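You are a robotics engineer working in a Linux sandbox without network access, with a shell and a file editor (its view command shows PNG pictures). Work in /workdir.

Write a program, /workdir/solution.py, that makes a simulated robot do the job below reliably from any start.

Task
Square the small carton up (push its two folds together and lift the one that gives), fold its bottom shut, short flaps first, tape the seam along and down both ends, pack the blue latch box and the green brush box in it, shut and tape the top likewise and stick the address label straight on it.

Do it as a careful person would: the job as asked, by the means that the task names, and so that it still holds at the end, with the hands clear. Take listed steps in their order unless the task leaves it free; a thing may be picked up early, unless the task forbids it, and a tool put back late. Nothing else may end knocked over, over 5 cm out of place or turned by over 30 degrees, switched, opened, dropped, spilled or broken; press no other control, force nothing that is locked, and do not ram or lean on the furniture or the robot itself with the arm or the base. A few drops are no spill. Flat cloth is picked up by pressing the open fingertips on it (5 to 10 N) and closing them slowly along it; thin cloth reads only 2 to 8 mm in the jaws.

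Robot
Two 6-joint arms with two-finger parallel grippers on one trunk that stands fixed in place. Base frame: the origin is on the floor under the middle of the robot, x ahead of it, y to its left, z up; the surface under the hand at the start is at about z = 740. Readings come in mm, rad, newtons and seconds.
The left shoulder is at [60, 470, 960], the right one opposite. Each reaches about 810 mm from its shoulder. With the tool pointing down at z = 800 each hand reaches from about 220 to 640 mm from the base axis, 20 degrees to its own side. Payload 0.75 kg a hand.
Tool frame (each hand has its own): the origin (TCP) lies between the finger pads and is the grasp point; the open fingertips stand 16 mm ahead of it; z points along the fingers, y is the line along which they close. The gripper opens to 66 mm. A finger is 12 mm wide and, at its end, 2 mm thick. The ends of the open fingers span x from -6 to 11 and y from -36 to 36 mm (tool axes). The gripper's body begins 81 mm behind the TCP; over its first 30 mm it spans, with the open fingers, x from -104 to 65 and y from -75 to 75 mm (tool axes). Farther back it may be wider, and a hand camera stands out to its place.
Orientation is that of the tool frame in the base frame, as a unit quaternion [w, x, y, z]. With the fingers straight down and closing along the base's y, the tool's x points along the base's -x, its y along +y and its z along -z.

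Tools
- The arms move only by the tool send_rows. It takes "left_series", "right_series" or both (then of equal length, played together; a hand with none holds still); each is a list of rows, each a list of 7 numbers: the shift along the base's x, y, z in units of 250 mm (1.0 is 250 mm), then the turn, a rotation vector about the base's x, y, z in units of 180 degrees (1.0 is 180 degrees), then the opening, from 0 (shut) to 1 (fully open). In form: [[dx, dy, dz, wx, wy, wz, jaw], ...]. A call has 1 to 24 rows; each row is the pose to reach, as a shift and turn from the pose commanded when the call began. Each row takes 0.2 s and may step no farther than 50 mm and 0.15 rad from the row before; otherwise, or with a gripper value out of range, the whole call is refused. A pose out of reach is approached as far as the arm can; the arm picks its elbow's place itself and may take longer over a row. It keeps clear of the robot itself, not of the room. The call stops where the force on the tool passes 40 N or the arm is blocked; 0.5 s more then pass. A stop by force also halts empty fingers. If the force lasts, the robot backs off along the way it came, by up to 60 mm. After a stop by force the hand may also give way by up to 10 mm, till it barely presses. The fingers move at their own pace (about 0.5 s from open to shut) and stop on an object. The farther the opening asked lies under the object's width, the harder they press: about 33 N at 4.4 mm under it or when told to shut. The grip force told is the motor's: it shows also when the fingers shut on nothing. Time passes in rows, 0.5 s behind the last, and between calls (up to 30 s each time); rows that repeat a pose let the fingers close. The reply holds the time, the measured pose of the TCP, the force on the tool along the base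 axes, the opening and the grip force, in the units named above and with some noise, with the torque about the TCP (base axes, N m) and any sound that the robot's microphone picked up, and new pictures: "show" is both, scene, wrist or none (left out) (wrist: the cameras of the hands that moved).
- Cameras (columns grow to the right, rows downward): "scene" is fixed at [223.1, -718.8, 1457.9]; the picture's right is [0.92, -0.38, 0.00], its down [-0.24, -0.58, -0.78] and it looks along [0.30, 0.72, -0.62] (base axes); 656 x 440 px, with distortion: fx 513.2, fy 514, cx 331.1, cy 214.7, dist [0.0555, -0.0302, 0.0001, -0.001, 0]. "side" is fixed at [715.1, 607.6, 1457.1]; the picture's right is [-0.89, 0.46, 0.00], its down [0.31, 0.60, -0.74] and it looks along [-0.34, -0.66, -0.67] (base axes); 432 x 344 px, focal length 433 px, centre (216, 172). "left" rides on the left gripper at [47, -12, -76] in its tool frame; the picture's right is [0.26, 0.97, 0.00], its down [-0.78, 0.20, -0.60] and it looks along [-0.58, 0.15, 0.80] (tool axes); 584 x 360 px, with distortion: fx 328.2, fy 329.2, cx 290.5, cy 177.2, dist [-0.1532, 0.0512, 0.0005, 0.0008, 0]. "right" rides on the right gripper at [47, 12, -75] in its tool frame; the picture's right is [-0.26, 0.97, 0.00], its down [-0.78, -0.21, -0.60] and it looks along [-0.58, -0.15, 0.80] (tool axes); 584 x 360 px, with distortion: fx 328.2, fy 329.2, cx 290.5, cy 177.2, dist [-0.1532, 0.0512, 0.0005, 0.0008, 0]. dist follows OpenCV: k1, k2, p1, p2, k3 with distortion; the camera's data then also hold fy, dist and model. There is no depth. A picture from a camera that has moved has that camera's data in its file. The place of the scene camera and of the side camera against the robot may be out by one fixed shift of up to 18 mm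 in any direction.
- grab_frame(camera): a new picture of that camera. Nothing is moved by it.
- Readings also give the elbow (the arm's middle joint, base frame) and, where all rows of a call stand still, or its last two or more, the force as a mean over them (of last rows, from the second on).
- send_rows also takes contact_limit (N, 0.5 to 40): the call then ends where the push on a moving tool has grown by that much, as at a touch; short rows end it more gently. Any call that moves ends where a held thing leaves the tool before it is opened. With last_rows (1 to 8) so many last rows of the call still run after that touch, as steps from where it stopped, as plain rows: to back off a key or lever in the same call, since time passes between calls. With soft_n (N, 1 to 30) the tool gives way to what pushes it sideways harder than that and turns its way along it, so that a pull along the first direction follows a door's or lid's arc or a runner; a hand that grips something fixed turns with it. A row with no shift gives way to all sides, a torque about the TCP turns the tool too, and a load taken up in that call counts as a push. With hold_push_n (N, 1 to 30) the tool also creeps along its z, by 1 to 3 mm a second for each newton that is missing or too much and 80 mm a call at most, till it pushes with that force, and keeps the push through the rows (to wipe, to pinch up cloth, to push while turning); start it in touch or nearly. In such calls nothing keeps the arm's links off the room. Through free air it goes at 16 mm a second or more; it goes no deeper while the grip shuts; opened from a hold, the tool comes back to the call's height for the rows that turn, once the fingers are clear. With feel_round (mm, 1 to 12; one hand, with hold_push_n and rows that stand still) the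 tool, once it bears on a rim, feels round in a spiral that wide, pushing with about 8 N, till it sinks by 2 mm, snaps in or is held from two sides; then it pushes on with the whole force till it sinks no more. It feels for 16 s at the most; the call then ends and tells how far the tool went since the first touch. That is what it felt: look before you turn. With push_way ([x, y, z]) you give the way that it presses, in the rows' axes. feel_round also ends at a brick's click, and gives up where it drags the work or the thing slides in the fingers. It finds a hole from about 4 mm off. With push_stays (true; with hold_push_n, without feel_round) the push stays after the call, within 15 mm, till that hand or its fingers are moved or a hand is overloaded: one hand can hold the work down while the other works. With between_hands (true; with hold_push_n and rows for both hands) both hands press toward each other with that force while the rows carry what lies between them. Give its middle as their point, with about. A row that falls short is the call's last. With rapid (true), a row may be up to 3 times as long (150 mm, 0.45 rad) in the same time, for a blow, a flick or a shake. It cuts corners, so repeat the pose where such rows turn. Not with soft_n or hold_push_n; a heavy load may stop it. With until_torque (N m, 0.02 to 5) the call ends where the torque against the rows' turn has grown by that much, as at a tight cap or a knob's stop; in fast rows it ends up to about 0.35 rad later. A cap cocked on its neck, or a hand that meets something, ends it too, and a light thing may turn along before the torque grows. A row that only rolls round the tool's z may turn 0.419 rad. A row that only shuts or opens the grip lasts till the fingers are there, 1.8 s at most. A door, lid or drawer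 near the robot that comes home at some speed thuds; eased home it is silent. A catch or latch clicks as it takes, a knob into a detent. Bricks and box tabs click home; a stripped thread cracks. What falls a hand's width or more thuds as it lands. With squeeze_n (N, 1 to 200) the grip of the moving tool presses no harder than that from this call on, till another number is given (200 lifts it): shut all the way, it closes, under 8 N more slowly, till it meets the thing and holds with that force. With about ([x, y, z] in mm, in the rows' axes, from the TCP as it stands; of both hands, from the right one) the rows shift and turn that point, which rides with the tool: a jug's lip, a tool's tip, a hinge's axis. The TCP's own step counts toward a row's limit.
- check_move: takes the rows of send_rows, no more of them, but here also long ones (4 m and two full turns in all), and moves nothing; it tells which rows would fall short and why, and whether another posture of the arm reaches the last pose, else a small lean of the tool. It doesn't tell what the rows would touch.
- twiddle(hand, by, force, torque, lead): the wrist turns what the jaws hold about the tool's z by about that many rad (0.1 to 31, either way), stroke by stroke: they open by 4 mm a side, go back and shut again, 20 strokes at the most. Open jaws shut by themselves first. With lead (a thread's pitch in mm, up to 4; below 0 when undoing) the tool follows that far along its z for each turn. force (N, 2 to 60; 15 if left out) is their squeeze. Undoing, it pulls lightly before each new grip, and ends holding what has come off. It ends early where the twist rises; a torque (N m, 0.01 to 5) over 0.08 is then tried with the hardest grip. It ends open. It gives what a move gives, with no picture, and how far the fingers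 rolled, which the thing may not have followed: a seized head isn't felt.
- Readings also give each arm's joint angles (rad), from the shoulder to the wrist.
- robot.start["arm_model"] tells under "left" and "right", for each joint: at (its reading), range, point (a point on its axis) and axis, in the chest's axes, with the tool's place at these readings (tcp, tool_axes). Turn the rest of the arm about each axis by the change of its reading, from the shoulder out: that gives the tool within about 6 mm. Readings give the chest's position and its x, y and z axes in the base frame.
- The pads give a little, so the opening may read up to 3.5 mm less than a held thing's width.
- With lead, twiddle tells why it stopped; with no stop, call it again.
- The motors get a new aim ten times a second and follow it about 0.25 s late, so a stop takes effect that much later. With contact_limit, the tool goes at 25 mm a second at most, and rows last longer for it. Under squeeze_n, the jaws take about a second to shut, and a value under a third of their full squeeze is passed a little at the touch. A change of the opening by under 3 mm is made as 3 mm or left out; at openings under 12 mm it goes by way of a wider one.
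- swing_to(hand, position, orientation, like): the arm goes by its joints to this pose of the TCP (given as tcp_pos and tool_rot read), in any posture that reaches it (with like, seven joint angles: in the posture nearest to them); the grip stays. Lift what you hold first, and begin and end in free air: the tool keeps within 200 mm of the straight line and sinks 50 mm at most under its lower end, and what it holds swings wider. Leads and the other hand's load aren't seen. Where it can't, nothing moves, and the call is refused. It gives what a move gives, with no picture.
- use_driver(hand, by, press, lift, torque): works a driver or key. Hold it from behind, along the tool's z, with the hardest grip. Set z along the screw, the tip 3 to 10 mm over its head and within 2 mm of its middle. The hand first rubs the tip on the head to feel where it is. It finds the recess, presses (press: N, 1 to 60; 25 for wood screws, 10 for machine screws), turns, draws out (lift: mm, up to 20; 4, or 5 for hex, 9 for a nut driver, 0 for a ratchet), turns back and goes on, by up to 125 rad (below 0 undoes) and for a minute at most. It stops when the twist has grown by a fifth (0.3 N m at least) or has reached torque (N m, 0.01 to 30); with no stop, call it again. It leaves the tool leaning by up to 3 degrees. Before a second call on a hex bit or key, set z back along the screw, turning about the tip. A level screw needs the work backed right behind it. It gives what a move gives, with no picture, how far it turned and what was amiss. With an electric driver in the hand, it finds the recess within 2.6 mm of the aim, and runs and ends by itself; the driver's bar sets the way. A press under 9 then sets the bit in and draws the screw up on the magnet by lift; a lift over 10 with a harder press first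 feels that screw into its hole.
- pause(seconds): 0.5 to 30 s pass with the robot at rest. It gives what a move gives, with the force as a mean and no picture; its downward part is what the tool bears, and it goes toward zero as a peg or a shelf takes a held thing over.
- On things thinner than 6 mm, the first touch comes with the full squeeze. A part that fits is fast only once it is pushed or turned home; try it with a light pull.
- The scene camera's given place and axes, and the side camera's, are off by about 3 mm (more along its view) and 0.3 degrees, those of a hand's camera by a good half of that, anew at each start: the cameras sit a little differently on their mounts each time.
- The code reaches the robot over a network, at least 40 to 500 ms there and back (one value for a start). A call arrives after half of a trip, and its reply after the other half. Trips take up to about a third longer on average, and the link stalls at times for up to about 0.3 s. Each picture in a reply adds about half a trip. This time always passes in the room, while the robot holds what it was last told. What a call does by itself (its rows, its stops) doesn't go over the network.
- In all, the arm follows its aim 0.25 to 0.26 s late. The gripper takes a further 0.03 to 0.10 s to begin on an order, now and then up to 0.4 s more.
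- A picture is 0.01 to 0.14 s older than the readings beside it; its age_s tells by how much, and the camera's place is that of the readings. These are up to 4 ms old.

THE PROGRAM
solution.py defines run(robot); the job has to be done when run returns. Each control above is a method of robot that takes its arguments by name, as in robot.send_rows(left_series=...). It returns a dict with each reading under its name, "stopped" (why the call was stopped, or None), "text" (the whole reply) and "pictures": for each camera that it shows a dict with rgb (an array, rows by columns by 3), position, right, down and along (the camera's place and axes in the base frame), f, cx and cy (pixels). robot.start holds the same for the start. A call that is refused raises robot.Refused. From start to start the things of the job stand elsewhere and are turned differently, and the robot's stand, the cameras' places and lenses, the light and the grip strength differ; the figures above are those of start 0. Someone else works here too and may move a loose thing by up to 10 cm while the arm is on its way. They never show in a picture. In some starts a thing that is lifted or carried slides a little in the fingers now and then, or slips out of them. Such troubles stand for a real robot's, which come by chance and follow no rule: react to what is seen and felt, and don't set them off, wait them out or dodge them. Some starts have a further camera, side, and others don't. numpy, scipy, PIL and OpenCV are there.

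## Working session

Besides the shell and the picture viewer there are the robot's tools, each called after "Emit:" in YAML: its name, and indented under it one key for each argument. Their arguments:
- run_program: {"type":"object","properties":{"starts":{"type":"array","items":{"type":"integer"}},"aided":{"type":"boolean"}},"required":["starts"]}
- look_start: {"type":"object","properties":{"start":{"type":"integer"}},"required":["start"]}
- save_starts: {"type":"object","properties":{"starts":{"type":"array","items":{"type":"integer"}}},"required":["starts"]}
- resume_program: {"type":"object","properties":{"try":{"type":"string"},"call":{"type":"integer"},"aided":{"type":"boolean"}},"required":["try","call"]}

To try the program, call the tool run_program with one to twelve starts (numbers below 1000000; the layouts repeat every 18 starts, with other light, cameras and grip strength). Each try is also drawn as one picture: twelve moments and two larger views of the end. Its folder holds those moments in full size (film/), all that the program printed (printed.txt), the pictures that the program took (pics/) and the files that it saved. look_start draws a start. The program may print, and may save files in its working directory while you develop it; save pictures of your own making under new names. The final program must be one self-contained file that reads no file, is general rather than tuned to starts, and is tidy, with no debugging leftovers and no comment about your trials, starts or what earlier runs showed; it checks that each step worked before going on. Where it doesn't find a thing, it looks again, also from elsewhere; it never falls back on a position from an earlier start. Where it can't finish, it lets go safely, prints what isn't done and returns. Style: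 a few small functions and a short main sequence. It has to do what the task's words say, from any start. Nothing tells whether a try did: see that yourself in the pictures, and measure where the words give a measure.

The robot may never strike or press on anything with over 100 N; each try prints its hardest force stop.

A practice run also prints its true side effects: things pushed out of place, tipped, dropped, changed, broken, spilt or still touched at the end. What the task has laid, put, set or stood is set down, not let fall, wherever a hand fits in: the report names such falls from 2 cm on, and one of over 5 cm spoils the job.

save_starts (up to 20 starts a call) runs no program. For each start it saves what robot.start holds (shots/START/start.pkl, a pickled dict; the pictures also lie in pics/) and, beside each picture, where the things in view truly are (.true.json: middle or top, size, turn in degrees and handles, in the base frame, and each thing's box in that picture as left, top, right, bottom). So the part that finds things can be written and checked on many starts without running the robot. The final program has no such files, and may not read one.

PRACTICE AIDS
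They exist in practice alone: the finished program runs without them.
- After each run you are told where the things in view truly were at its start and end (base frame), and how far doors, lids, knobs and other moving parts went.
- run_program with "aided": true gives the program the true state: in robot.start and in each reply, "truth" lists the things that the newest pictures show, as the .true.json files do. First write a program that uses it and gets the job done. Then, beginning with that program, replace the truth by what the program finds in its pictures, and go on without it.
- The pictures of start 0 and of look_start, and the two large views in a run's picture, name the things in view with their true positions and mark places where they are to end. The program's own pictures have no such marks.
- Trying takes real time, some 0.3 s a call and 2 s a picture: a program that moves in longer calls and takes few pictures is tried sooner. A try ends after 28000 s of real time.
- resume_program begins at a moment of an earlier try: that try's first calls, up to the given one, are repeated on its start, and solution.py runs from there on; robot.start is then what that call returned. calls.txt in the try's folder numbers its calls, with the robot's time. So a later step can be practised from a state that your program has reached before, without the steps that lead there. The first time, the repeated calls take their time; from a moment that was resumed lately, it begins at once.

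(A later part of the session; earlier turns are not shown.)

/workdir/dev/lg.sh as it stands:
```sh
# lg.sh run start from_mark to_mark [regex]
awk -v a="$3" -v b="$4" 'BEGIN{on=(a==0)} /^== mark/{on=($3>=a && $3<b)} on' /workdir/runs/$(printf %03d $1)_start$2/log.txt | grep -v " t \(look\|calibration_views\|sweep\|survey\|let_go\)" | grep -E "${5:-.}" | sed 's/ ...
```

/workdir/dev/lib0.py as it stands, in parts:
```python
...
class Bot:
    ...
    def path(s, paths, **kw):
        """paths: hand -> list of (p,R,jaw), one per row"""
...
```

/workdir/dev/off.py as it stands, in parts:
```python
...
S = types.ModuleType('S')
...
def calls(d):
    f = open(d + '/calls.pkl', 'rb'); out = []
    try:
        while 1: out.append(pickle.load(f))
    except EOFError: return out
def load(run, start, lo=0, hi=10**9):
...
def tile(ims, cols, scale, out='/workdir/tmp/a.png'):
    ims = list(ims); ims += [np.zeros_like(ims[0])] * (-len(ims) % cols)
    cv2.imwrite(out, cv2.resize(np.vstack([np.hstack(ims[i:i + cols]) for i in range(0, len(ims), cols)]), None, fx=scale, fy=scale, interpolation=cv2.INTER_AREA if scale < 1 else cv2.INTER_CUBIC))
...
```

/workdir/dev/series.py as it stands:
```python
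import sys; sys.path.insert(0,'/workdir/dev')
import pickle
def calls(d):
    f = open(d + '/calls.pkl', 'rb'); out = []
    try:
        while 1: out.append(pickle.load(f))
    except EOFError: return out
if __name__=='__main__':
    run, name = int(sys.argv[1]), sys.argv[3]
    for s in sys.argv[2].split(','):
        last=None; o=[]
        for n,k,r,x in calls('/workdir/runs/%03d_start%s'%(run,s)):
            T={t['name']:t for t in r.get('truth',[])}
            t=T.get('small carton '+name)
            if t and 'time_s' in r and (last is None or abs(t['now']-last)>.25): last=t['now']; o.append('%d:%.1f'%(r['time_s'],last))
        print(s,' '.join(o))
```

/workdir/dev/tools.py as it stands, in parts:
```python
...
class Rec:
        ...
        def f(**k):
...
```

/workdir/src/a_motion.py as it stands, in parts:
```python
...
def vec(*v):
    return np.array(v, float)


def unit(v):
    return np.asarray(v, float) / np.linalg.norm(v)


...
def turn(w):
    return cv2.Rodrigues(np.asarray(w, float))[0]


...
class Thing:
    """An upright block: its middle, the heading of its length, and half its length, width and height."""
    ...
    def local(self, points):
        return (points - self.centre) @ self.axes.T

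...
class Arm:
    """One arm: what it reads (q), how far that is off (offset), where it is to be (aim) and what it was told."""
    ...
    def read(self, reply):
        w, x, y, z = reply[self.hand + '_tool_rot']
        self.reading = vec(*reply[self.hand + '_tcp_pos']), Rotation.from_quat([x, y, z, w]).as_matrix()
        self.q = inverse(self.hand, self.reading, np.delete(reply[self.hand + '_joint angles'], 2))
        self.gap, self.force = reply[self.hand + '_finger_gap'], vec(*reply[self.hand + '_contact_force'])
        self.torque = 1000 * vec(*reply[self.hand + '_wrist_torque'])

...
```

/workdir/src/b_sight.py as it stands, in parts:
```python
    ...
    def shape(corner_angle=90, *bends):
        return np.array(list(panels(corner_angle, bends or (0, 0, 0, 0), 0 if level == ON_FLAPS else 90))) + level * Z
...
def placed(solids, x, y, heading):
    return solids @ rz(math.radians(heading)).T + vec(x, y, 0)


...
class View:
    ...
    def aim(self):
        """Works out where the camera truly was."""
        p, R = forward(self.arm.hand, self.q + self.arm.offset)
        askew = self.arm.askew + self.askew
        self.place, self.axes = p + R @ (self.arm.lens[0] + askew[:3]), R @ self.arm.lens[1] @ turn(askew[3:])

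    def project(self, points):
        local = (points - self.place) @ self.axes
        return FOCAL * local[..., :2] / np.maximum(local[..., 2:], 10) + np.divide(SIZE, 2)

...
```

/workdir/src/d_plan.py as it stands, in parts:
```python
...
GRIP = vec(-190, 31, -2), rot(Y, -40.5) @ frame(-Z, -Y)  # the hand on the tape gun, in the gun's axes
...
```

Emit:
resume_program:
  try: "045_start17"
  call: 72
  aided: true

```text
start 17: the program ran to its end; ended at 322 s after 39 calls; force stops 0; side effects: none; picture: runs/047_start17/film.png
truly, at the start (base frame, mm): small carton middle [400.0, -125.0, 742.0], turned -77.0 degrees; blue latch box middle [422.0, 107.0, 760.0], turned 121.0 degrees; small carton inside top [357.0, -135.0, 818.0], turned -77.0 degrees; green brush box middle [515.0, 225.0, 756.0], turned -126.0 degrees; address label middle [633.0, 80.0, 815.0], turned -127.0 degrees; small carton left bottom flap middle [309.0, -110.0, 748.0], turned to 0.0 degrees (shut 90.0, open 0.0); small carton front bottom flap middle [314.0, -145.0, 742.0], turned to 0.0 degrees (shut 90.0, open 0.0); small carton left wall middle [392.0, -90.0, 748.0], turned to 2.0 degrees (shut 90.0, open 0.0); small carton back bottom flap middle [348.0, -291.0, 751.0], turned to 0.0 degrees (shut 90.0, open 0.0); small carton back wall middle [435.0, -270.0, 751.0], turned to 178.0 degrees (shut 90.0, open 0.0); small carton left top flap middle [475.0, -71.0, 748.0], turned to 0.0 degrees (shut 90.0, open 0.0); small carton right bottom flap middle [360.0, -324.0, 744.0], turned to -0.0 degrees (shut 90.0, open 0.0); small carton front top flap middle [487.0, -104.0, 742.0], turned to 0.0 degrees (shut 90.0, open 0.0); small carton right wall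 middle [443.0, -305.0, 744.0], turned to 2.0 degrees (shut 90.0, open 0.0); small carton back top flap middle [521.0, -250.0, 751.0], turned to 0.0 degrees (shut 90.0, open 0.0); label feeder middle [654.0, 64.0, 777.0], turned -127.0 degrees
truly, at the end (base frame, mm): small carton middle [399.0, -120.0, 742.0], turned -76.0 degrees; blue latch box middle [389.0, 244.0, 760.0], turned 90.0 degrees; small carton inside top [355.0, -131.0, 818.0], turned -76.0 degrees; green brush box middle [515.0, 225.0, 756.0], turned -126.0 degrees; address label middle [633.0, 80.0, 815.0], turned -127.0 degrees; small carton back bottom flap middle [342.0, -260.0, 833.0], turned to 0.0 degrees (shut 90.0, open 0.0); small carton right bottom flap middle [358.0, -308.0, 786.0], turned to -0.0 degrees (shut 90.0, open 0.0); small carton back wall middle [428.0, -238.0, 833.0], turned to 144.4 degrees (shut 90.0, open 0.0); small carton left bottom flap middle [304.0, -92.0, 789.0], turned to 0.0 degrees (shut 90.0, open 0.0); small carton front bottom flap middle [313.0, -142.0, 742.0], turned to 0.0 degrees (shut 90.0, open 0.0); small carton right wall middle [440.0, -287.0, 786.0], turned to 35.6 degrees (shut 90.0, open 0.0); small carton left wall middle [387.0, -72.0, 789.0], turned to 35.6 degrees (shut 90.0, open 0.0); small carton back top flap middle [514.0, -217.0, 833.0], turned to 0.0 degrees (shut 90.0, open 0.0); small carton right top flap middle [523.0, -267.0, 786.0], turned to -0.0 degrees (shut 90.0, open 0.0); small carton left top flap middle [469.0, -51.0, 789.0], turned to 0.0 degrees (shut 90.0, open 0.0); small carton front top flap middle [485.0, -99.0, 742.0], turned to 0.1 degrees (shut 90.0, open 0.0)
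truly, parts that move: small carton left bottom flap turns from 90 (shut) to 0 (open) degrees: 0 at the start, 0 to 0 on the way, 0 at the end; small carton front bottom flap turns from 90 (shut) to 0 (open) degrees: 0 at the start, 0 to 0 on the way, 0 at the end; small carton left wall turns from 90 (shut) to 0 (open) degrees: 2 at the start, 2 to 90.2 on the way, 35.6 at the end; small carton back bottom flap turns from 90 (shut) to 0 (open) degrees: 0 at the start, 0 to 0 on the way, 0 at the end; small carton back wall turns from 90 (shut) to 0 (open) degrees: 178 at the start, 89.8 to 178 on the way, 144.4 at the end; small carton left top flap turns from 90 (shut) to 0 (open) degrees: 0 at the start, 0 to 0 on the way, 0 at the end; small carton right bottom flap turns from 90 (shut) to 0 (open) degrees: -0 at the start, -0 to -0 on the way, -0 at the end; small carton front top flap turns from 90 (shut) to 0 (open) degrees: 0 at the start, 0 to 0.1 on the way, 0.1 at the end
```

```bash
ls /workdir/runs | tail -3
```

```text
045_start8
046_start13
047_start17
```

```bash
cd /workdir && python3 dev/series.py 46 13 'left wall'; bash dev/lg.sh 46 13 0 9 | grep -v "keep_level\|drag\|splay\|stand_up" | tail -n +12 | cut -c1-150; bash dev/lg.sh 47 17 0 9 | grep -A9 "w90" | cut -c1-140
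```

```text
13 232:2.0 286:14.2 288:27.6 291:44.7 293:61.4 295:76.8 298:90.2 300:88.2 311:135.0 319:112.0 323:90.5 344:90.0 349:88.4 355:90.6 359:89.4 386:89.7 390:88.5 394:87.4 428:86.3 430:87.4 432:87.9 437:87.6 451:87.2 454:87.5 503:88.0
#100 293s m raise_fold:1187 L(459 14 740) e(0 -1 0) F(0 5 1) g0 R(456 -247 883) e(-1 3 5) F(-2 -3 0) g66 w61 C(462 -92 742) h-90
#101 295s m raise_fold:1187 L(459 14 740) e(0 -1 0) F(-1 5 2) g0 R(456 -211 897) e(-1 3 4) F(-2 -3 -1) g66 w77 c(462 -110 812) h90
#102 298s m raise_fold:1187 L(460 15 740) e(1 0 0) F(-1 5 1) g0 R(457 -177 902) e(-1 -1 4) F(-3 -7 0) g66 w90 c(463 -93 820) h89
HOLD 4
#103 300s m bend_walls:1197 R(457 -180 899) e(-1 -2 0) F(-4 -4 3) g66 w88 c(462 -96 818) h90
#104 302s m bend_walls:1198 L(460 45 780) e(1 0 0) F(3 -2 -1) g0 w88 c(462 -96 818) h89
#105 306s t bend_walls:1200 L(310 371 1003) e(0 1 3) F(0 0 0) g66 w88 c(462 -96 818) h90
#106 311s m bend_walls:1201 R(460 -76 856) e(0 -3 1) F(-11 -12 0) g66 w135 C(463 -100 742) h-91
#109 323s m bend_walls:1203 R(458 -180 913) e(0 -1 0) F(-4 -3 -3) g66 w90 c(460 -106 819) h89
#110 325s m bend_walls:1204 R(458 -179 959) e(0 -1 1) F(0 0 -1) g66 w90 c(460 -106 819) h89
   SEE carton guess (457 -97 -91) -> [ 455.4 -113.6  -92.2] [90.6] True 0.99 1519 w90 c(460 -107 819) h89
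== mark 3 call 115 stand it on its head
   SEE carton guess (370 -65 137) -> [369.2 -64.9 137.5] [90.8  0.9  0.7  2.5  4.8] True 0.92 2387 w89 b[1 0 1 0] c(372 -58 866) h138
== mark 4 call 130 open the bottom out
   SEE carton guess (370 -65 137) -> [366.5 -63.4 137.2] [ 89.  -35.8  -0.7 -32.7   2.5] True 0.94 3220 w87 b[1 0 -35 -36] c(371 -57 866) h137
== mark 5 call 147 fold the bottom shut
#148 410s t fold_short_flaps:1291 L(284 15 1013) e(0 2 -2) F(0 0 0) g66 w87 b[1 0 -35 -36] c(371 -57 866) h137
#152 416s m fold_short_flaps:1293 L(285 14 955) e(1 1 0) F(-1 2 -1) g66 w87 b[1 0 -35 -36] c(371 -57 866) h137
#153 419s g fold_short_flaps:1294 L(285 14 955) e(1 0 0) F(-1 1 0) g2 w87 b[1 -4 -35 -36] c(375 -58 867) h139
#154 420s m fold_short_flaps:1295 L(287 12 955) e(0 0 0) F(-1 1 0) g2 w87 b[1 -4 -35 -36] c(378 -60 867) h139
#155 423s t fold_short_flaps:1297 R(491 -176 1005) e(-1 -1 1) F(-10 -6 -6) g66 w87 b[1 -4 -35 -36] c(378 -60 867) h139
#156 425s m push:1269 R(492 -176 961) e(0 0 -3) F(0 0 -1) g66 w87 b[1 -5 -35 -36] c(378 -60 867) h139
#157 428s m push:1269 R(451 -137 939) e(6 -5 3) F(4 -2 2) g66 w86 b[55 -3 -34 -36] c(376 -59 867) h139
#158 430s m crease:1276 L(285 13 955) e(-2 1 0) F(-5 7 0) g3 w87 b[54 -3 -34 -36] c(376 -58 867) h139
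#159 432s m push:1269 R(445 -130 899) e(1 0 4) F(-1 -2 2) g66 w88 b[104 -4 -34 -36] c(376 -58 867) h139
#160 434s m push:1269 R(449 -133 875) e(-1 2 4) F(-7 -5 -1) g66 w88 b[130 -4 -34 -36] c(377 -58 867) h140
  #161 STOP row 2 (right hand): the held thing left the tool; the commanded pose is now the
#161 437s g crease:1282 R(453 -137 874) e(0 0 0) F(2 1 1) g16 w88 b[161 -4 -34 -36] c(379 -59 867) h140
#163 442s m crease:1284 R(434 -120 886) e(1 0 -4) F(8 6 3) g66 w88 b[111 -5 -34 -36] c(378 -58 867) h140
#164 444s g fold_short_flaps:1299 L(286 11 956) e(-1 -1 1) F(2 -2 1) g66 w88 b[112 -1 -34 -36] c(378 -58 866) h140
#165 447s m fold_short_flaps:1300 L(247 45 1002) e(0 0 -1) F(-1 2 -3) g66 w88 b[112 -1 -34 -36] c(378 -58 866) h140
#166 448s m push:1269 L(247 45 962) e(-1 -1 -1) F(0 0 1) g66 w88 b[112 -1 -34 -36] c(378 -58 866) h140
#167 451s m push:1269 L(293 0 939) e(-1 -2 3) F(0 -4 4) g65 w87 b[112 55 -34 -36] c(380 -62 866) h140
#168 454s m push:1269 L(296 -1 896) e(0 -1 1) F(1 -2 2) g66 w88 b[112 107 -34 -36] c(379 -60 866) h139
#169 456s m push:1269 L(292 3 875) e(1 -3 5) F(3 -6 3) g66 w87 b[112 132 -34 -36] c(379 -60 866) h139
  #170 STOP row 2 (left hand): the held thing left the tool; the commanded pose is now the 
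#170 458s g crease:1282 L(290 4 874) e(0 0 0) F(-3 6 -2) g16 w87 b[112 161 -34 -36] c(377 -58 867) h139
#172 464s m crease:1284 L(307 -10 888) e(0 0 -3) F(-2 5 -2) g66 w87 b[112 110 -34 -36] c(376 -58 866) h139
#173 466s m fold_short_flaps:1302 L(282 13 1002) e(0 -1 -2) F(2 -4 2) g66 R(456 -146 997) e(-2 -2 -6) F(-8 -6 -5) g66 w87 b[103 103 -34 -36] c(376 -58
   SEE carton guess (370 -65 137) -> [372.1 -63.4 138.9] [ 87.2 -34.8 102.8 -35.3 110.3] True 0.96 2261 w87 b[103 103 -34 -36] c(376 -58 866) h139
#178 482s t fold_long_flaps:1310 L(484 65 1028) e(0 0 -4) F(-2 1 -3) g0 R(259 -194 1027) e(-2 -2 -5) F(-1 0 0) g0 w87 b[103 103 -34 -36] c(376 -59 866
#183 491s m fold_long_flaps:1312 L(458 34 944) e(1 0 3) F(0 0 -1) g0 R(287 -160 940) e(1 2 -1) F(0 0 -1) g0 w87 b[103 103 -34 -36] c(376 -58 866) h139
#184 495s m fold_long_flaps:1313 L(407 -28 962) e(9 6 3) F(0 6 -2) g0 R(345 -93 959) e(-1 0 -1) F(-2 -5 0) g0 w87 b[95 94 40 38] c(381 -54 866) h136
#185 498s m fold_long_flaps:1314 L(391 -46 920) e(2 -1 7) F(2 0 3) g0 R(357 -77 921) e(1 5 7) F(0 -2 4) g0 w87 b[95 94 90 90] c(380 -56 866) h135
#187 503s m fold_long_flaps:1316 L(411 -19 1037) e(0 0 1) F(2 -2 1) g0 R(332 -108 1036) e(-2 0 0) F(-1 -2 -3) g0 w88 b[95 94 49 50] c(380 -56 866) h13
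   SEE carton guess (372 -63 139) -> [376.4 -61.1 135.1] [88.4 50.1 92.  50.  92. ] True 0.94 2709 w88 b[95 94 49 50] c(380 -56 866) h135
== mark 6 call 192 tape the bottom
#193 514s t tape:1418 L(308 367 1002) e(-2 -3 2) F(0 0 3) g66 w88 b[95 94 49 50] c(380 -55 866) h136
#194 520s t approach:731 R(426 -504 846) e(9 1 0) F(1 0 -1) g66 w88 b[95 94 49 ?] c(380 -56 866) h136
   SEE tape gun guess (600 -505 10) -> [ 596.9 -507.9    9.6]  True 0.98 161 (true [459.0 -476.0 769.0] 10.0 0)
#200 529s m take_gun:1340 R(418 -508 795) e(4 -1 0) F(0 0 -2) g66 w88 b[95 94 49 ?] c(380 -56 866) h136
#203 534s m take_gun:1342 R(416 -506 754) e(1 1 -1) F(-1 0 -1) g66 w88 b[95 94 49 ?] c(380 -56 866) h136
#204 536s g take_gun:1343 R(416 -506 755) e(1 1 0) F(-3 0 -1) g22 w88 b[95 94 49 ?] c(380 -56 866) h136
#205 539s m take_gun:1346 R(416 -509 816) e(1 -2 1) F(-1 0 -5) g22 w88 b[95 94 49 ?] c(380 -56 866) h136
#208 553s m take_gun:1347 R(529 -193 1085) e(1 -1 14) F(2 0 -3) g22 w88 b[95 94 49 50] c(380 -55 866) h135
#210 562s t tape:1421 L(368 -54 1005) e(-2 0 0) F(0 -1 0) g66 w88 b[95 94 49 50] c(380 -56 866) h135
#212 566s m hold_down:1372 L(369 -56 942) e(0 -2 7) F(0 -2 3) g66 w88 b[95 94 65 62] c(380 -56 866) h135
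#213 568s m hold_down:1373 L(369 -55 919) e(0 -1 -1) F(1 -2 15) g33 w88 b[95 94 90 90] c(380 -55 866) h135
#214 571s m roll:1365 R(557 -224 1034) e(0 -3 11) F(-3 -1 -6) g22 w88 b[95 94 90 90] c(380 -55 866) h135
#217 576s m roll:1365 R(540 -204 1022) e(2 -3 -2) F(8 -5 -3) g22 w88 b[95 94 90 90] c(380 -54 866) h135
#219 582s m roll:1365 R(538 -202 1067) e(0 -1 -4) F(3 -4 -6) g23 w88 b[95 94 90 90] c(380 -54 866) h135
#220 588s m roll:1365 R(490 -153 1109) e(-3 4 -1) F(3 3 -2) g22 w88 b[95 94 90 90] c(380 -54 866) h135
#221 590s m roll:1365 R(483 -149 1108) e(-3 2 2) F(-1 0 3) g22 w88 b[95 94 90 90] c(380 -54 866) h136
#222 592s m roll:1365 R(462 -128 1107) e(-4 1 3) F(-1 -1 2) g22 w88 b[95 94 90 90] c(380 -54 866) h136
#223 594s m tape:1426 L(370 -53 945) e(0 1 -1) F(-3 6 -2) g33 w88 b[95 94 90 90] c(380 -54 866) h136
#224 596s m tape:1427 L(363 9 977) e(1 0 1) F(2 -2 0) g33 w88 b[95 94 90 90] c(380 -54 866) h136
#226 605s t tape:1428 L(437 11 969) e(4 1 -1) F(6 -4 1) g0 w88 b[94 94 90 90] c(380 -54 866) h136
#227 607s m hold_down:1372 L(413 -12 934) e(1 0 -2) F(1 -1 0) g0 w88 b[94 94 90 90] c(380 -54 866) h136
#228 609s m hold_down:1373 L(412 -11 924) e(0 0 3) F(0 1 19) g0 w88 b[94 94 90 90] c(379 -55 866) h136
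#229 612s m roll:1365 R(392 -56 1115) e(0 0 4) F(2 1 6) g22 w88 b[94 94 90 90] c(379 -55 866) h136
#230 617s m roll:1365 R(267 67 1091) e(-1 0 1) F(1 6 7) g22 w88 b[94 94 90 90] c(379 -55 866) h136
#231 622s m roll:1365 R(214 118 1050) e(-2 0 1) F(2 -13 -4) g22 w88 b[94 94 90 90] c(379 -55 866) h136
#232 623s m roll:1365 R(208 124 1049) e(-3 0 0) F(1 -11 -2) g22 w88 b[94 94 90 90] c(379 -55 866) h136
#233 625s m roll:1365 R(204 129 1051) e(-3 1 2) F(1 -14 -4) g22 w88 b[94 94 90 90] c(379 -55 866) h136
#234 627s m roll:1365 R(198 133 1045) e(-4 1 -4) F(0 -12 -8) g22 w88 b[94 94 90 90] c(379 -55 866) h136
#235 630s m roll:1365 R(195 135 1010) e(-6 1 -6) F(-3 5 -4) g22 w88 b[94 94 90 90] c(380 -55 866) h135
#236 632s m roll:1365 R(198 132 1014) e(-4 0 -1) F(-2 -8 -7) g23 w88 b[94 94 90 90] c(380 -55 866) h135
#237 634s m roll:1365 R(197 135 987) e(0 -2 -3) F(-6 16 -3) g23 w88 b[94 94 90 90] c(380 -55 866) h136
#238 638s m roll:1365 R(226 110 1015) e(2 -1 -8) F(0 7 -4) g23 w88 b[94 94 90 90] c(380 -55 866) h136
#239 640s m roll:1365 R(237 97 1028) e(0 0 -6) F(0 1 -5) g23 w88 b[94 94 90 90] c(380 -55 866) h136
#240 642s m roll:1365 R(247 87 1039) e(-3 2 -3) F(-3 9 -2) g23 w88 b[94 94 90 90] c(380 -55 866) h136
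#241 644s m roll:1365 R(257 75 1049) e(-5 3 1) F(-2 10 0) g23 w88 b[94 94 90 90] c(380 -55 866) h136
#242 646s m roll:1365 R(269 63 1059) e(-6 3 6) F(-2 9 1) g23 w88 b[94 94 90 90] c(380 -55 866) h136
#243 649s m roll:1365 R(283 50 1066) e(-6 3 10) F(-4 3 0) g23 w88 b[94 94 90 90] c(380 -55 866) h136
#244 651s m roll:1365 R(295 37 1070) e(-8 4 14) F(-4 6 3) g23 w88 b[94 94 90 90] c(380 -55 866) h136
#245 653s m roll:1365 R(289 44 1061) e(-8 5 14) F(-2 1 0) g23 w88 b[94 94 90 90] c(380 -55 866) h136
#246 655s m roll:1365 R(277 56 1055) e(-4 2 4) F(-1 -3 -4) g22 w88 b[94 94 90 90] c(380 -55 866) h136
FAILED tape the bottom : the tape is not cut
#88 245s m raise_fold:1187 L(374 -12 741) e(0 0 1) F(-2 4 2) g0 R(422 -195 903) e(1 1 5) F(0 -6 3) g66 w90 c(400 -122 820) h104
HOLD 28
#89 247s m bend_walls:1197 R(423 -201 900) e(2 -2 1) F(-1 -3 5) g66 w87 c(400 -126 819) h104
#90 249s m bend_walls:1198 L(367 19 779) e(1 2 -1) F(1 -1 -2) g0 w36 C(399 -120 742) h-76
#91 252s t bend_walls:1200 L(312 375 1001) e(2 5 1) F(0 0 0) g66 w36 C(399 -120 742) h-76
#92 257s m bend_walls:1201 R(395 -98 845) e(-1 -2 -11) F(1 3 0) g66 w36 C(399 -120 742) h-76
#95 292s m bend_walls:1203 R(423 -199 913) e(1 0 0) F(2 0 0) g66 w36 C(399 -120 742) h-76
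#96 294s m bend_walls:1204 R(422 -200 959) e(1 -1 1) F(-2 -1 -2) g66 w36 C(399 -120 742) h-76
   SEE carton guess (400 -121 -76) -> [ 398.2 -119.7  -76. ] [80.3] False 0.70 259 w36 C(399 -120 742) h-76
   SEE carton guess (380 -161 -62) -> [ 367.7 -135.9  -63.4] [71.5] False 0.83 238 w36 C(399 -120 742) h-76
```

```bash
cd /workdir && cat dev/e18.py | head -40; python3 - <<'E'
import sys; sys.path.insert(0,'/workdir/dev')
from off import *
C=calls('runs/046_start13'); st=pickle.load(open('runs/046_start13/mark_6.pkl','rb')); f=st['found']['carton']
car=S.Thing(f['centre'],f['heading']); arm=S.Arm.__new__(S.Arm); arm.__dict__.update(st['arms']['right'])
pt=-S.GRIP[0]@S.GRIP[1]
for n,k,r,x in C:
    if x and x['n']>=213 and 'right_series' in k:
        arm.read(r); p,R=arm.pose; ax=R@S.GRIP[1][2]; T={t['name']:t for t in r.get('truth',[])}
        ro=car.local(p+S.turn(S.GUN_FLEX*(arm.torque@ax)*ax)@R@pt)-(0,0,S.TOP); u=R@S.GRIP[1][0]
        g=T.get('yellow tape gun'); tr=''
        if g:
            c=np.array(g['centre'],float); h=np.array(g['handles'][0],float); d=car.local(c)-car.local(h); ang=np.degrees(np.arctan2(d[2],-d[0]))-np.degrees(np.arctan2(17,93.5)); a=np.radians(ang)
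            U=np.array([-np.cos(a),0,np.sin(a)]); V=np.array([np.sin(a),0,np.cos(a)]); tr=(car.local(c)+141.5*U-50.5*V-(0,0,S.TOP)), round(-ang)
        print(x['n'],ro,'pitch %.0f'%np.degrees(np.arctan2(-u[2],-u@car.along)),'tq %.0f'%(arm.torque@ax),'true',*tr,r['text'].partition('heard')[2].split('\n')[0])
E
ls runs/046_start13/pics | tail -4
```

```text
def run(robot):
    b = begin(robot); r = b.right; r.weight = 4.5
    snap(b, 'scene'); c, hd = vec(367, -65, 866.3), 137; d = flat(hd); n = flat(hd - 90); f = -d; zt = c[2] + 54.2; o = vec(c[0], c[1], zt); A = np.array([d, n, Z])
    def go(tag, pts, speed, push, cams=()):
        b.move({'right': [gun_pose(o + z * Z + a * d, gun_axes(f, g), push) for a, z, g in pts]}, speed, push={'right': push}); p = A @ (roller(b) - o)
        log('#%d %s roller' % (b.robot.n, tag), p, 'true', A @ (true_roller(b) - o), r.force, gun_true(b)[-24:]); snap(b, *cams) if cams else 0
        return p
    top = go('light', [(100, 12, 30)], 6, -3.5 * Z)[2]
    for a in range(108, 150, 6):
        p = go('feel', [(a, 12, 30)], 4, -3.5 * Z)
        if p[2] < top - 9: break
    go('corner', [(a + 2, top - 30, 30)], 4, -2 * d - Z); p = go('wall', [(a, top - 32, 30)], 4, -7 * d); z = top - 57
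    p = go('down', [(p[0], z, 30)], 5, -7 * d, ['scene']); a = p[0]; z += top - 57 - p[2]; mark(b, 'down', a=a, z=z)
    for g in (45, 52, 58, 64, 70, 76, 82):
        go('cut%d' % g, [(a, z, g)], 6, -3 * d)
        if 'snap' in b.reply['text']: break
    snap(b, 'scene'); go('back', [(a + 8, z - 12, g)], 3, 0 * d); go('away', [(a + 30, z - 10, g)], 10, 0 * d, ['scene', 'side']); mark(b, 'cut')
214 [-155.2    1.   -46.4] pitch 108 tq -120 true [-152.7    6.9  -50.1] 108 
215 [-152.6    1.   -53.2] pitch 110 tq 49 true [-147.3    8.3  -56.1] 109 
216 [-148.4   -0.4  -54.3] pitch 110 tq -49 true [-145.     8.3  -57.4] 109 
217 [-126.9   -1.2  -57.4] pitch 114 tq 998 true [-121.6    7.7  -60.4] 109 
219 [-124.9   -1.7  -12.2] pitch 115 tq 1130 true [-122.8    7.7  -17.4] 108 : rip, rip
220 [-80.5   1.2  18.2] pitch 101 tq -21 true [-80.6   8.6  11.1] 99 
221 [-75.5   0.4  16.2] pitch 99 tq -283 true [-75.5   7.2  10.1] 98 : rip
222 [-40.8  -0.6  16.7] pitch 100 tq -346 true [-39.5   5.8   9.8] 100 : rip
229 [31.7  2.3 16.6] pitch 91 tq -360 true [32.2  6.8  9.4] 90 : rip, rip
230 [72.3  0.4 15.4] pitch 52 tq 820 true [73.   4.3 10.3] 47 : rip, rip, rip
231 [104.8  -1.9   9. ] pitch 32 tq 183 true [99.4  2.3  9.4] 28 : rip
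232 [111.7  -2.   10.7] pitch 32 tq 304 true [107.9   2.4   9.4] 28 
233 [121.1  -0.6   8.9] pitch 32 tq 35 true [115.6   1.7   9.1] 29 
234 [135.7  -2.3  -5.3] pitch 34 tq -383 true [129.7   1.   -5.2] 32 
235 [134.7  -3.9 -35.8] pitch 30 tq -742 true [127.1  -0.4 -34.8] 30 
236 [127.5  -3.1 -28.7] pitch 27 tq -1175 true [127.9  -1.1 -36.4] 32 : rip
237 [124.5  -3.3 -48.7] pitch 26 tq -814 true [129.2   0.3 -62.2] 31 : rip
238 [116.9  -1.8 -50.6] pitch 42 tq -276 true [129.8   3.  -67.2] 47 
239 [119.   -1.8 -49.7] pitch 49 tq -345 true [130.6   2.3 -64. ] 53 
240 [122.1  -0.9 -48.1] pitch 55 tq -256 true [139.4   2.3 -62.5] 61 
241 [126.5  -0.4 -45.3] pitch 61 tq -355 true [141.2   0.8 -57.3] 66 
242 [130.5   0.3 -41.4] pitch 68 tq -445 true [146.6   0.8 -51.6] 73 
243 [138.2   2.3 -37.4] pitch 75 tq -793 true [150.2   2.2 -45.7] 80 
244 [135.9   3.3 -33.2] pitch 81 tq -506 true [152.8   1.4 -40.1] 86 
245 [154.6   4.  -41.1] pitch 84 tq -454 true [172.7   2.2 -47.7] 89 
246 [165.5   0.5 -47.7] pitch 83 tq -241 true [178.9   2.2 -55.1] 86 
236_right.json
236_right.png
288_scene.json
288_scene.png
```

```bash
cd /workdir && grep -v "^ *$" runs/035_start13/log.txt | cut -c1-150 | tail -22; cat dev/gun.py | head -30; python3 dev/crop.py 2>&1 | head -3; head -12 dev/crop.py
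```

```text
#131 light roller [100.1  -3.1   6.2] true [92.4 -2.1 10.7] [-1.1  8.2  0.8] 4.1 T[ -26. -242.  160.]
#132 feel roller [105.3  -3.4   9.3] true [99.5 -1.9 10.7] [-2.1  9.1  1.2] 3.6 T[  22. -254.  329.]
  #133 heard: rip
#133 feel roller [111.2  -1.7  10.5] true [107.5   1.6   9.7] [-1.1 10.6  2.1] 3.0 T[  10. -298.  398.]
#134 feel roller [129.5  -4.8  -3. ] true [123.3  -2.3  -2. ] [  0.7 -11.9  -6.6] 1.0 T[ -16.  235. -288.]
  #135 heard: rip
#135 corner roller [130.4  -5.2 -35.2] true [124.   -1.9 -34.8] [-5.4 11.  -2.1] 0.7 T[  43. -278. -640.]
#136 wall roller [122.7  -5.3 -31.4] true [123.3  -1.  -37.2] [-6.5 13.6 -2.7]  T[   49.  -200. -1132.]
  #137 heard: rip
#137 down roller [122.8  -6.1 -53. ] true [123.   -2.3 -58.9] [-3.2 -8.5 -5.4]  T[ -100.   246. -1188.]
== mark down call 138
#139 cut45 roller [113.2  -5.2 -54.2] true [122.6  -2.9 -65.9] [-1.5  6.1 -5.5] 6.0 T[  47.   74. -421.]
  #140 heard: snap
#140 cut52 roller [114.3  -4.9 -50.4] true [123.6  -1.6 -60.6] [-1.4  6.7 -3. ] 5.4 T[  -8.  112. -384.]
#142 back roller [130.   -4.9 -63.8] true [142.1  -4.  -74.4] [-0.5  1.4 -3.9] 5.8 T[  16. -112. -273.]
#143 away roller [152.4  -4.1 -61.7] true [166.1   0.3 -72.6] [ 0.4 -3.  -5. ] 6.0 T[ -30.   36. -253.]
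== mark cut call 145
SKEW = 40.5
GRIP = vec(-190, 31, -2), rot(Y, -SKEW) @ frame(-Z, -Y)
def gun_hand(p, G): return p + G @ GRIP[0], G @ GRIP[1]
def gun_axes(f, g): return np.column_stack([f, Z, np.cross(f, Z)]) @ rz(-math.radians(g))
def in_tool(p): return GRIP[1].T @ (p - GRIP[0])
def gun_true(b):
    t = {t['name']: t for t in b.reply['truth']}.get('yellow tape gun')
    if not t or DRY: return ''
    p, R = b.right.pose; G = R @ GRIP[1].T; o = p - G @ GRIP[0]
    ce, ha = G.T @ (vec(*t['centre']) - o), G.T @ (vec(*t['handles'][0]) - o); a = ce - ha
    return '   gun off %s skew %+.1f gamma %+.1f T%s' % (ha - vec(-235, 33.5, 0), -math.degrees(math.atan2(a[2], a[0])), 10.3 - math.degrees(math.atan2(a[1], math.hypot(a[0], a[2]))), np.round(1000 * G.T @ vec(*b.reply.get('right_wrist_torque', (0, 0, 0)))))
def take_gun(b, o, G, f, to):
    r = b.right; up = lambda z: gun_hand(o + z * Z, G)
    b.swing({'right': up(110)}, {'right': 1}, wrist=(0, 1, 2.5)); b.move({'right': up(45)}, 25); b.trim('right'); b.move({'right': up(0)}, 10); b.grip('right', 0); say(b, 'grip', ['right'], 0); log(gun_true(b))
    r.weight, r.mass, r.point = 4., in_tool(vec(-115, 48, 0)), in_tool(vec(0, 0, 0))
    b.move({'right': up(60)}, 8); say(b, 'lift', ['right'], 0); log(gun_true(b))
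    p = up(280)[0]; yaw = math.degrees(math.atan2(f[1], f[0]) - math.atan2(G[1, 1], G[0, 1])) % 360; G1 = G @ rot(Y, 45)
    b.move({'right': [(up(170)[0], G @ GRIP[1]), (p, G1 @ GRIP[1])]}, 20); say(b, 'pitched', ['right'], 0); log(gun_true(b))
    b.move({'right': [(p + t * (to[0] + 30 * Z - p) * vec(.7, .7, 1), rot(Z, yaw * t) @ G1 @ GRIP[1]) for t in (.25, .5, .75, 1)] + [to]}, 15); b.trim('right'); say(b, 'upright', ['right'], 0); log(gun_true(b))
FLEX = math.radians(4.2) / 1000
def gun_pose(p, G, force):
    p, R = gun_hand(p, G); w = G[:, 2]
    torque = np.cross(-G @ GRIP[0], force) + np.cross(G @ (vec(-115, 48, 0) - GRIP[0]), 5.0 * Z)
    return p, turn(w * FLEX * (torque @ w)) @ R
def roller(b):
    p, R = b.right.pose; w = (R @ GRIP[1].T)[:, 2]
    return p + turn(w * FLEX * 1000 * (vec(*b.reply.get('right_wrist_torque', (0, 0, 0))) @ w)) @ R @ b.right.point
def true_roller(b):
    t = {t['name']: t for t in b.reply['truth']}.get('yellow tape gun')
    if not t or DRY: return np.zeros(3)
Traceback (most recent call last):
  File "/workdir/dev/crop.py", line 3, in <module>
    out, sc, P, half = sys.argv[1], float(sys.argv[2]), np.array([float(x) for x in sys.argv[3].split(',')]), float(sys.argv[4]); T=[]
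# crop.py out scale cx,cy,cz half files...   (crop round a base-frame point)
import sys, json, cv2, numpy as np
out, sc, P, half = sys.argv[1], float(sys.argv[2]), np.array([float(x) for x in sys.argv[3].split(',')]), float(sys.argv[4]); T=[]
for f in sys.argv[5:]:
    c=json.load(open(f[:-4]+'.json')); c=c.get('camera',c) if isinstance(c.get('camera'),dict) else c
    d=P-np.array(c['position']); z=d@np.array(c['along']); fx=c.get('f',c.get('fx'))
    u=c['cx']+fx*(d@np.array(c['right']))/z; v=c['cy']+fx*(d@np.array(c['down']))/z; h=fx*half/z
    n=int(sc); k=n/(2*h); M=np.array([[k,0,n/2-k*u],[0,k,n/2-k*v]])
    im=cv2.warpAffine(cv2.imread(f),M,(n,n),flags=cv2.INTER_CUBIC); im=(255*(im/255.)**0.7).astype(np.uint8)
    cv2.putText(im,f.split('/')[-1],(3,12),0,0.4,(0,255,255),1); T.append(im)
cols=min(len(T),max(1,1400//int(sc)))
while len(T)%cols: T.append(0*T[0])
```

View /workdir/runs/046_start13/film.png

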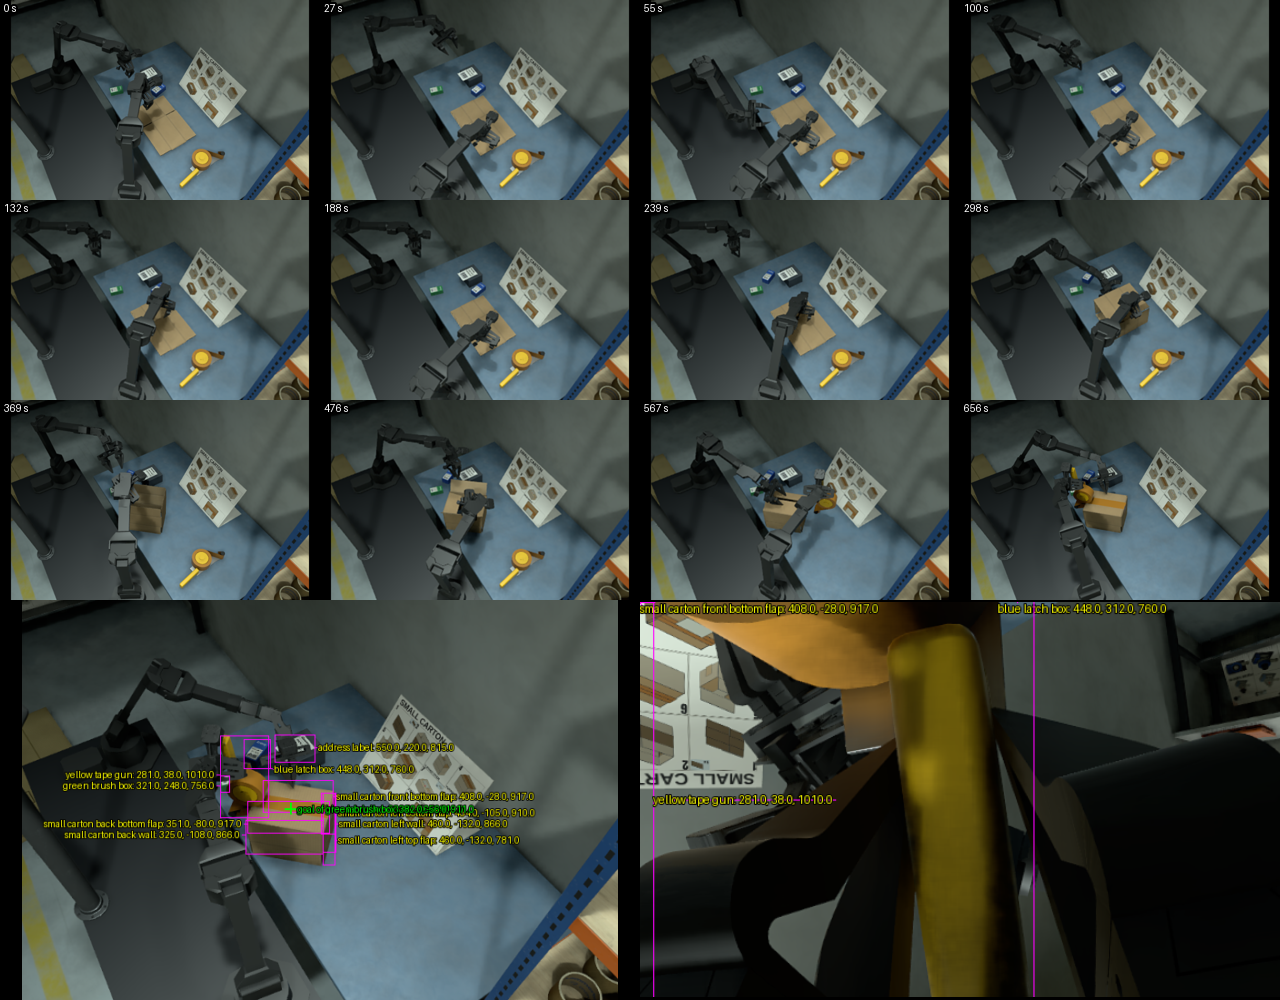

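```bash
cd /workdir && ls runs/035_start13/pics runs/036_start13/pics | grep png | tr '\n' ' '; grep -n "snap\|rip" runs/033_start13/log.txt | tail -8; grep -B6 -A2 snap runs/033_start13/log.txt | cut -c1-160; ls runs/034*; tail -22 runs/034_start13/log.txt | cut -c1-130
```

```text
175_scene.png 183_scene.png 186_scene.png 189_scene.png 190_side.png 193_side.png 203_scene.png 207_right.png 210_left.png 211_scene.png 218_scene.png 222_scene.png 224_scene.png 229_scene.png 230_side.png 3:  #127 heard: rip
6:  #128 heard: rip, rip
9:  #131 heard: snap
14:  #135 heard: rip
  #127 heard: rip
#127 mid 294s R(404 -84 1102) e(-3 -1 -2) F(-1 -3 6) g21 
   gun off [ 2.6 -3.7 -3.9] skew -1.9 gamma +0.6 T[ -47.  -55. -588.] w91 b[92 94 90 90] t[1 ? ? 3] c(367 -66 866) h-43 e1z0.00 e2z0.00 e3z-1.00
  #128 heard: rip, rip
#128 end 299s R(328 -10 1112) e(-2 1 0) F(0 -2 7) g21 
   gun off [ 4.  -2.7 -2.7] skew -0.6 gamma +0.4 T[ -80.  278. -431.] w91 b[92 94 90 90] t[1 ? ? 3] c(367 -66 866) h-43 e1z0.00 e2z0.00 e3z-1.00
  #131 heard: snap
#131 tilt 304s R(247 62 1083) e(-7 3 -20) F(0 -2 -5) g21 
   gun off [ 3.2 -0.9 -2.8] skew -0.0 gamma +2.0 T[ -78.   73. -299.] w91 b[92 94 90 90] t[1 ? ? 2] c(367 -66 866) h-43 e1z0.00 e2z0.00 e3z-1.00
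calls.pkl
calls.txt
film
film.png
log.txt
mark_cut.pkl
mark_down.pkl
mark_end.pkl
pics
printed.txt
solution.py
#128 tilt roller a73 n-3 z8 F[ 0.8 -3.6  0.6]    gun off [ 3.2 -6.3 -3.3] skew -0.6 gamma -3.7 T[ 71. 170. 589.]
  #129 heard: rip
#129 end roller a100 n-3 z5 F[0.2 2.8 2.3]    gun off [ 3.7 -6.7 -3.9] skew -0.8 gamma -4.0 T[-46. -61. 478.]
== mark end call 129
  #130 heard: rip
#130 corner roller a120 n-0 z3 F[-2.4  4.8  1.1]    gun off [ 3.1 -6.6 -5.2] skew -1.2 gamma -3.6 T[  85. -101.  352.]
#131 wall roller a104 n1 z3 F[ 0.8 -6.3 -0.4]    gun off [ 3.3 -6.8 -4. ] skew -0.8 gamma -4.1 T[ -2. 272. 574.]
  #132 heard: rip
#132 down roller a97 n3 z-11 F[ 0.4 -4.3  5. ]    gun off [  2.8 -10.4  -5.6] skew -2.0 gamma -8.3 T[-108.  302. 1357.]
== mark down call 133
#134 cut45 roller a99 n5 z-10 F[-0.6  5.3  7.9]    gun off [  4.3 -11.8  -5.2] skew -1.9 gamma -10.4 T[ 138.  -37. 1712.]
  #135 heard: rip
#135 cut52 roller a99 n7 z-8 F[-1.4  3.5 11.2]    gun off [  3.8 -11.3  -5.3] skew -2.6 gamma -10.8 T[ -47. -194. 1468.]
#136 cut58 roller a98 n8 z-6 F[-1.2  3.3 13.2]    gun off [  3.8 -12.   -5.9] skew -3.2 gamma -11.5 T[  87. -127. 1566.]
#137 cut64 roller a98 n11 z-3 F[-1.2 -3.3 11.1]    gun off [  3.9 -11.9  -6.2] skew -3.9 gamma -11.4 T[-187.  301. 1235.]
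#138 cut70 roller a98 n13 z0 F[-3.   0.4 14.8]    gun off [  3.9 -12.5  -5.8] skew -4.2 gamma -11.8 T[  57. -210. 1413.]
#139 cut76 roller a98 n15 z4 F[-2.7 -0.5 19. ]    gun off [  4.3 -12.4  -6.6] skew -4.5 gamma -12.1 T[  -5.  -44. 1257.]
#140 cut82 roller a99 n19 z7 F[ 0.2  0.1 23.8]    gun off [  3.7 -13.   -6.8] skew -5.6 gamma -12.5 T[  27.  -94. 1030.]
#142 back roller a113 n21 z3 F[ 2.4 -4.5 21. ]    gun off [  4.7 -15.3  -8.1] skew -6.1 gamma -15.3 T[-346.  418. 1755.]
  #143 heard: rip
#143 away roller a134 n20 z3 F[ 3.4 -1.1 17.7]    gun off [  4.2 -15.9  -7.9] skew -6.0 gamma -16.1 T[-296.  379. 1850.]
== mark cut call 145
```

```bash
cd /workdir && python3 dev/crop.py tmp/a.png 340 290,10,890 90 runs/035_start13/pics/{175_scene,186_scene,189_scene,190_side}.png runs/036_start13/pics/{203_scene,211_scene,230_side}.png runs/046_start13/pics/288_scene.png; python3 - <<'E'
import cv2
a=cv2.imread('/workdir/tmp/a.png'); b=cv2.imread('/workdir/runs/036_start13/pics/210_left.png'); c=cv2.imread('/workdir/runs/036_start13/pics/207_right.png')
import numpy as np
r=np.hstack([b,c]); r=np.uint8(255*(r/255.)**.7); r=cv2.resize(r,(a.shape[1],int(r.shape[0]*a.shape[1]/r.shape[1]))); cv2.imwrite('/workdir/tmp/a.png',np.vstack([a,r]))
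E
```

```text
(no output)
```

View /workdir/tmp/a.png

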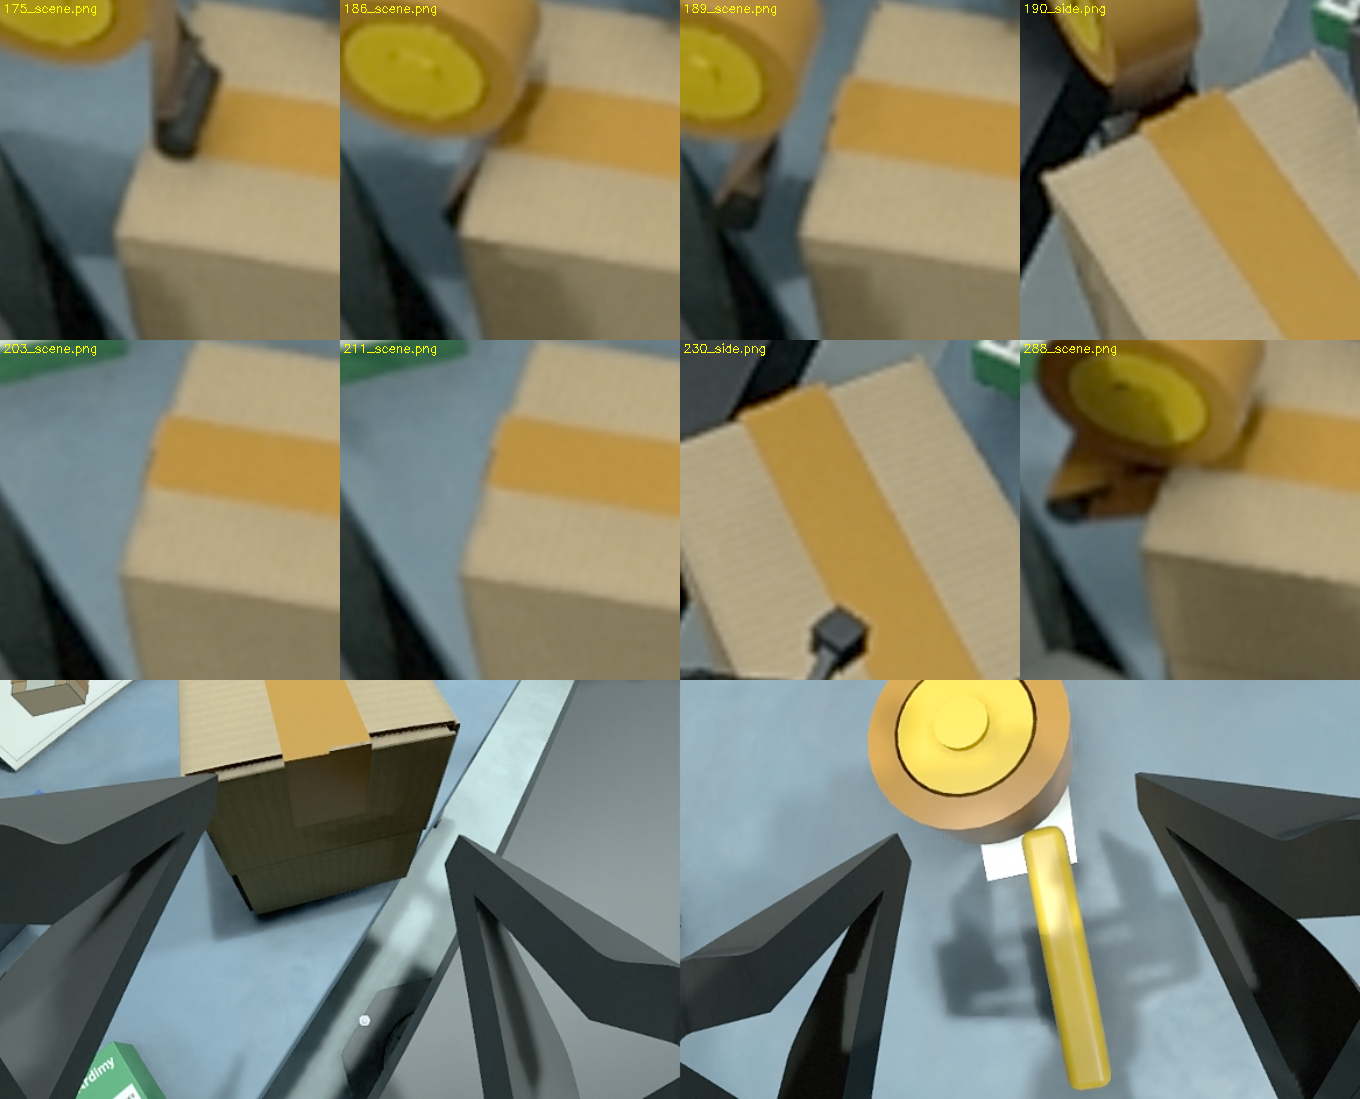

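```bash
cd /workdir && python3 - <<'E'
import sys; sys.path.insert(0,'/workdir/dev')
from off import *
best=[]
for d in sorted(glob.glob('runs/0[234]*_start*')):
    try: C=calls(d)
    except Exception: continue
    g=None
    for c in C:
        for t in c[2].get('truth',[]):
            if t['name']=='yellow tape gun' and g is None: g=t
    if not g or abs(g['centre'][2]-769)>2: continue
    ro=S.placed(S.vec(141.5,-50.5,0),*g['centre'][:2],g['yaw'])+(0,0,769)
    for f in glob.glob(d+'/pics/*_right.json'):
        c=json.load(open(f)); v=ro-np.array(c['position']); z=v@np.array(c['along'])
        if z>0 and abs(v@np.array(c['right']))/z<.6 and abs(v@np.array(c['down']))/z<.42: best.append((round(np.linalg.norm(v)),round(float(S.unit(v)[2]),2),f,ro.round().tolist(),g['yaw']))
best.sort()
for b in best[:14]: print(b)
E
```

```text
(264, -0.75, 'runs/044_start7/pics/052_right.json', [553.0, -550.0, 769.0], 28.0)
(406, -0.66, 'runs/044_start13/pics/073_right.json', [607.0, -501.0, 769.0], 10.0)
(408, -0.49, 'runs/044_start4/pics/061_right.json', [667.0, -627.0, 769.0], 21.0)
(412, -0.65, 'runs/044_start3/pics/073_right.json', [608.0, -540.0, 769.0], 3.0)
(413, -0.65, 'runs/044_start10/pics/076_right.json', [713.0, -731.0, 769.0], -11.0)
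(420, -0.51, 'runs/044_start3/pics/049_right.json', [608.0, -540.0, 769.0], 3.0)
(426, -0.68, 'runs/044_start14/pics/000_right.json', [670.0, -544.0, 769.0], 21.0)
(431, -0.62, 'runs/044_start9/pics/074_right.json', [631.0, -619.0, 769.0], -8.0)
(436, -0.79, 'runs/044_start7/pics/000_right.json', [553.0, -550.0, 769.0], 28.0)
(439, -0.95, 'runs/045_start6/pics/005_right.json', [612.0, -556.0, 769.0], 18.0)
(439, -0.95, 'runs/045_start8/pics/005_right.json', [619.0, -537.0, 769.0], -10.0)
(440, -0.95, 'runs/045_start13/pics/005_right.json', [607.0, -501.0, 769.0], 10.0)
(440, -0.95, 'runs/045_start15/pics/005_right.json', [607.0, -501.0, 769.0], 10.0)
(461, -0.91, 'runs/045_start17/pics/005_right.json', [670.0, -505.0, 769.0], 22.0)
```

```bash
cd /workdir && python3 - <<'E'
import sys; sys.path.insert(0,'/workdir/dev')
from off import *
ims=[]
def ortho(v,place):
    u,w=np.meshgrid(np.arange(-130,40,.25),np.arange(110,-50,-.25)); P=S.placed(np.stack([u,w,0*u+793],-1),*place); px=v.project(P).astype(np.float32)
    im=cv2.remap(v.rgb[:,:,::-1],px[...,0],px[...,1],cv2.INTER_CUBIC); im=np.uint8(255*(np.clip(im-8,0,255)/255)**.5).copy()
    for a in range(-120,40,20): cv2.line(im,((a+130)*4,0),((a+130)*4,12),(0,0,255),1); cv2.putText(im,str(a),((a+130)*4,24),0,.4,(0,0,255),1)
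    for a in range(-40,110,20): cv2.line(im,(0,(110-a)*4),(12,(110-a)*4),(0,0,255),1); cv2.putText(im,str(a),(14,(110-a)*4),0,.4,(0,0,255),1)
    cv2.circle(im,(520,440),48,(0,255,0),1); cv2.circle(im,(104,204),214,(0,255,0),1); return im
for s in (13,8):
    arms,V,_=load(45,s,0,6); st=pickle.load(open('runs/045_start%d/mark_1.pkl'%s,'rb')); v=V[0]
    v.arm.offset,v.arm.askew=st['arms']['right']['offset'],st['arms']['right']['askew']; v.aim(); g=st['found']['tape gun']
    ims.append(ortho(v,(*g['centre'][:2],g['heading'])))
tile(ims,2,1)
E
```

```text
(no output)
```

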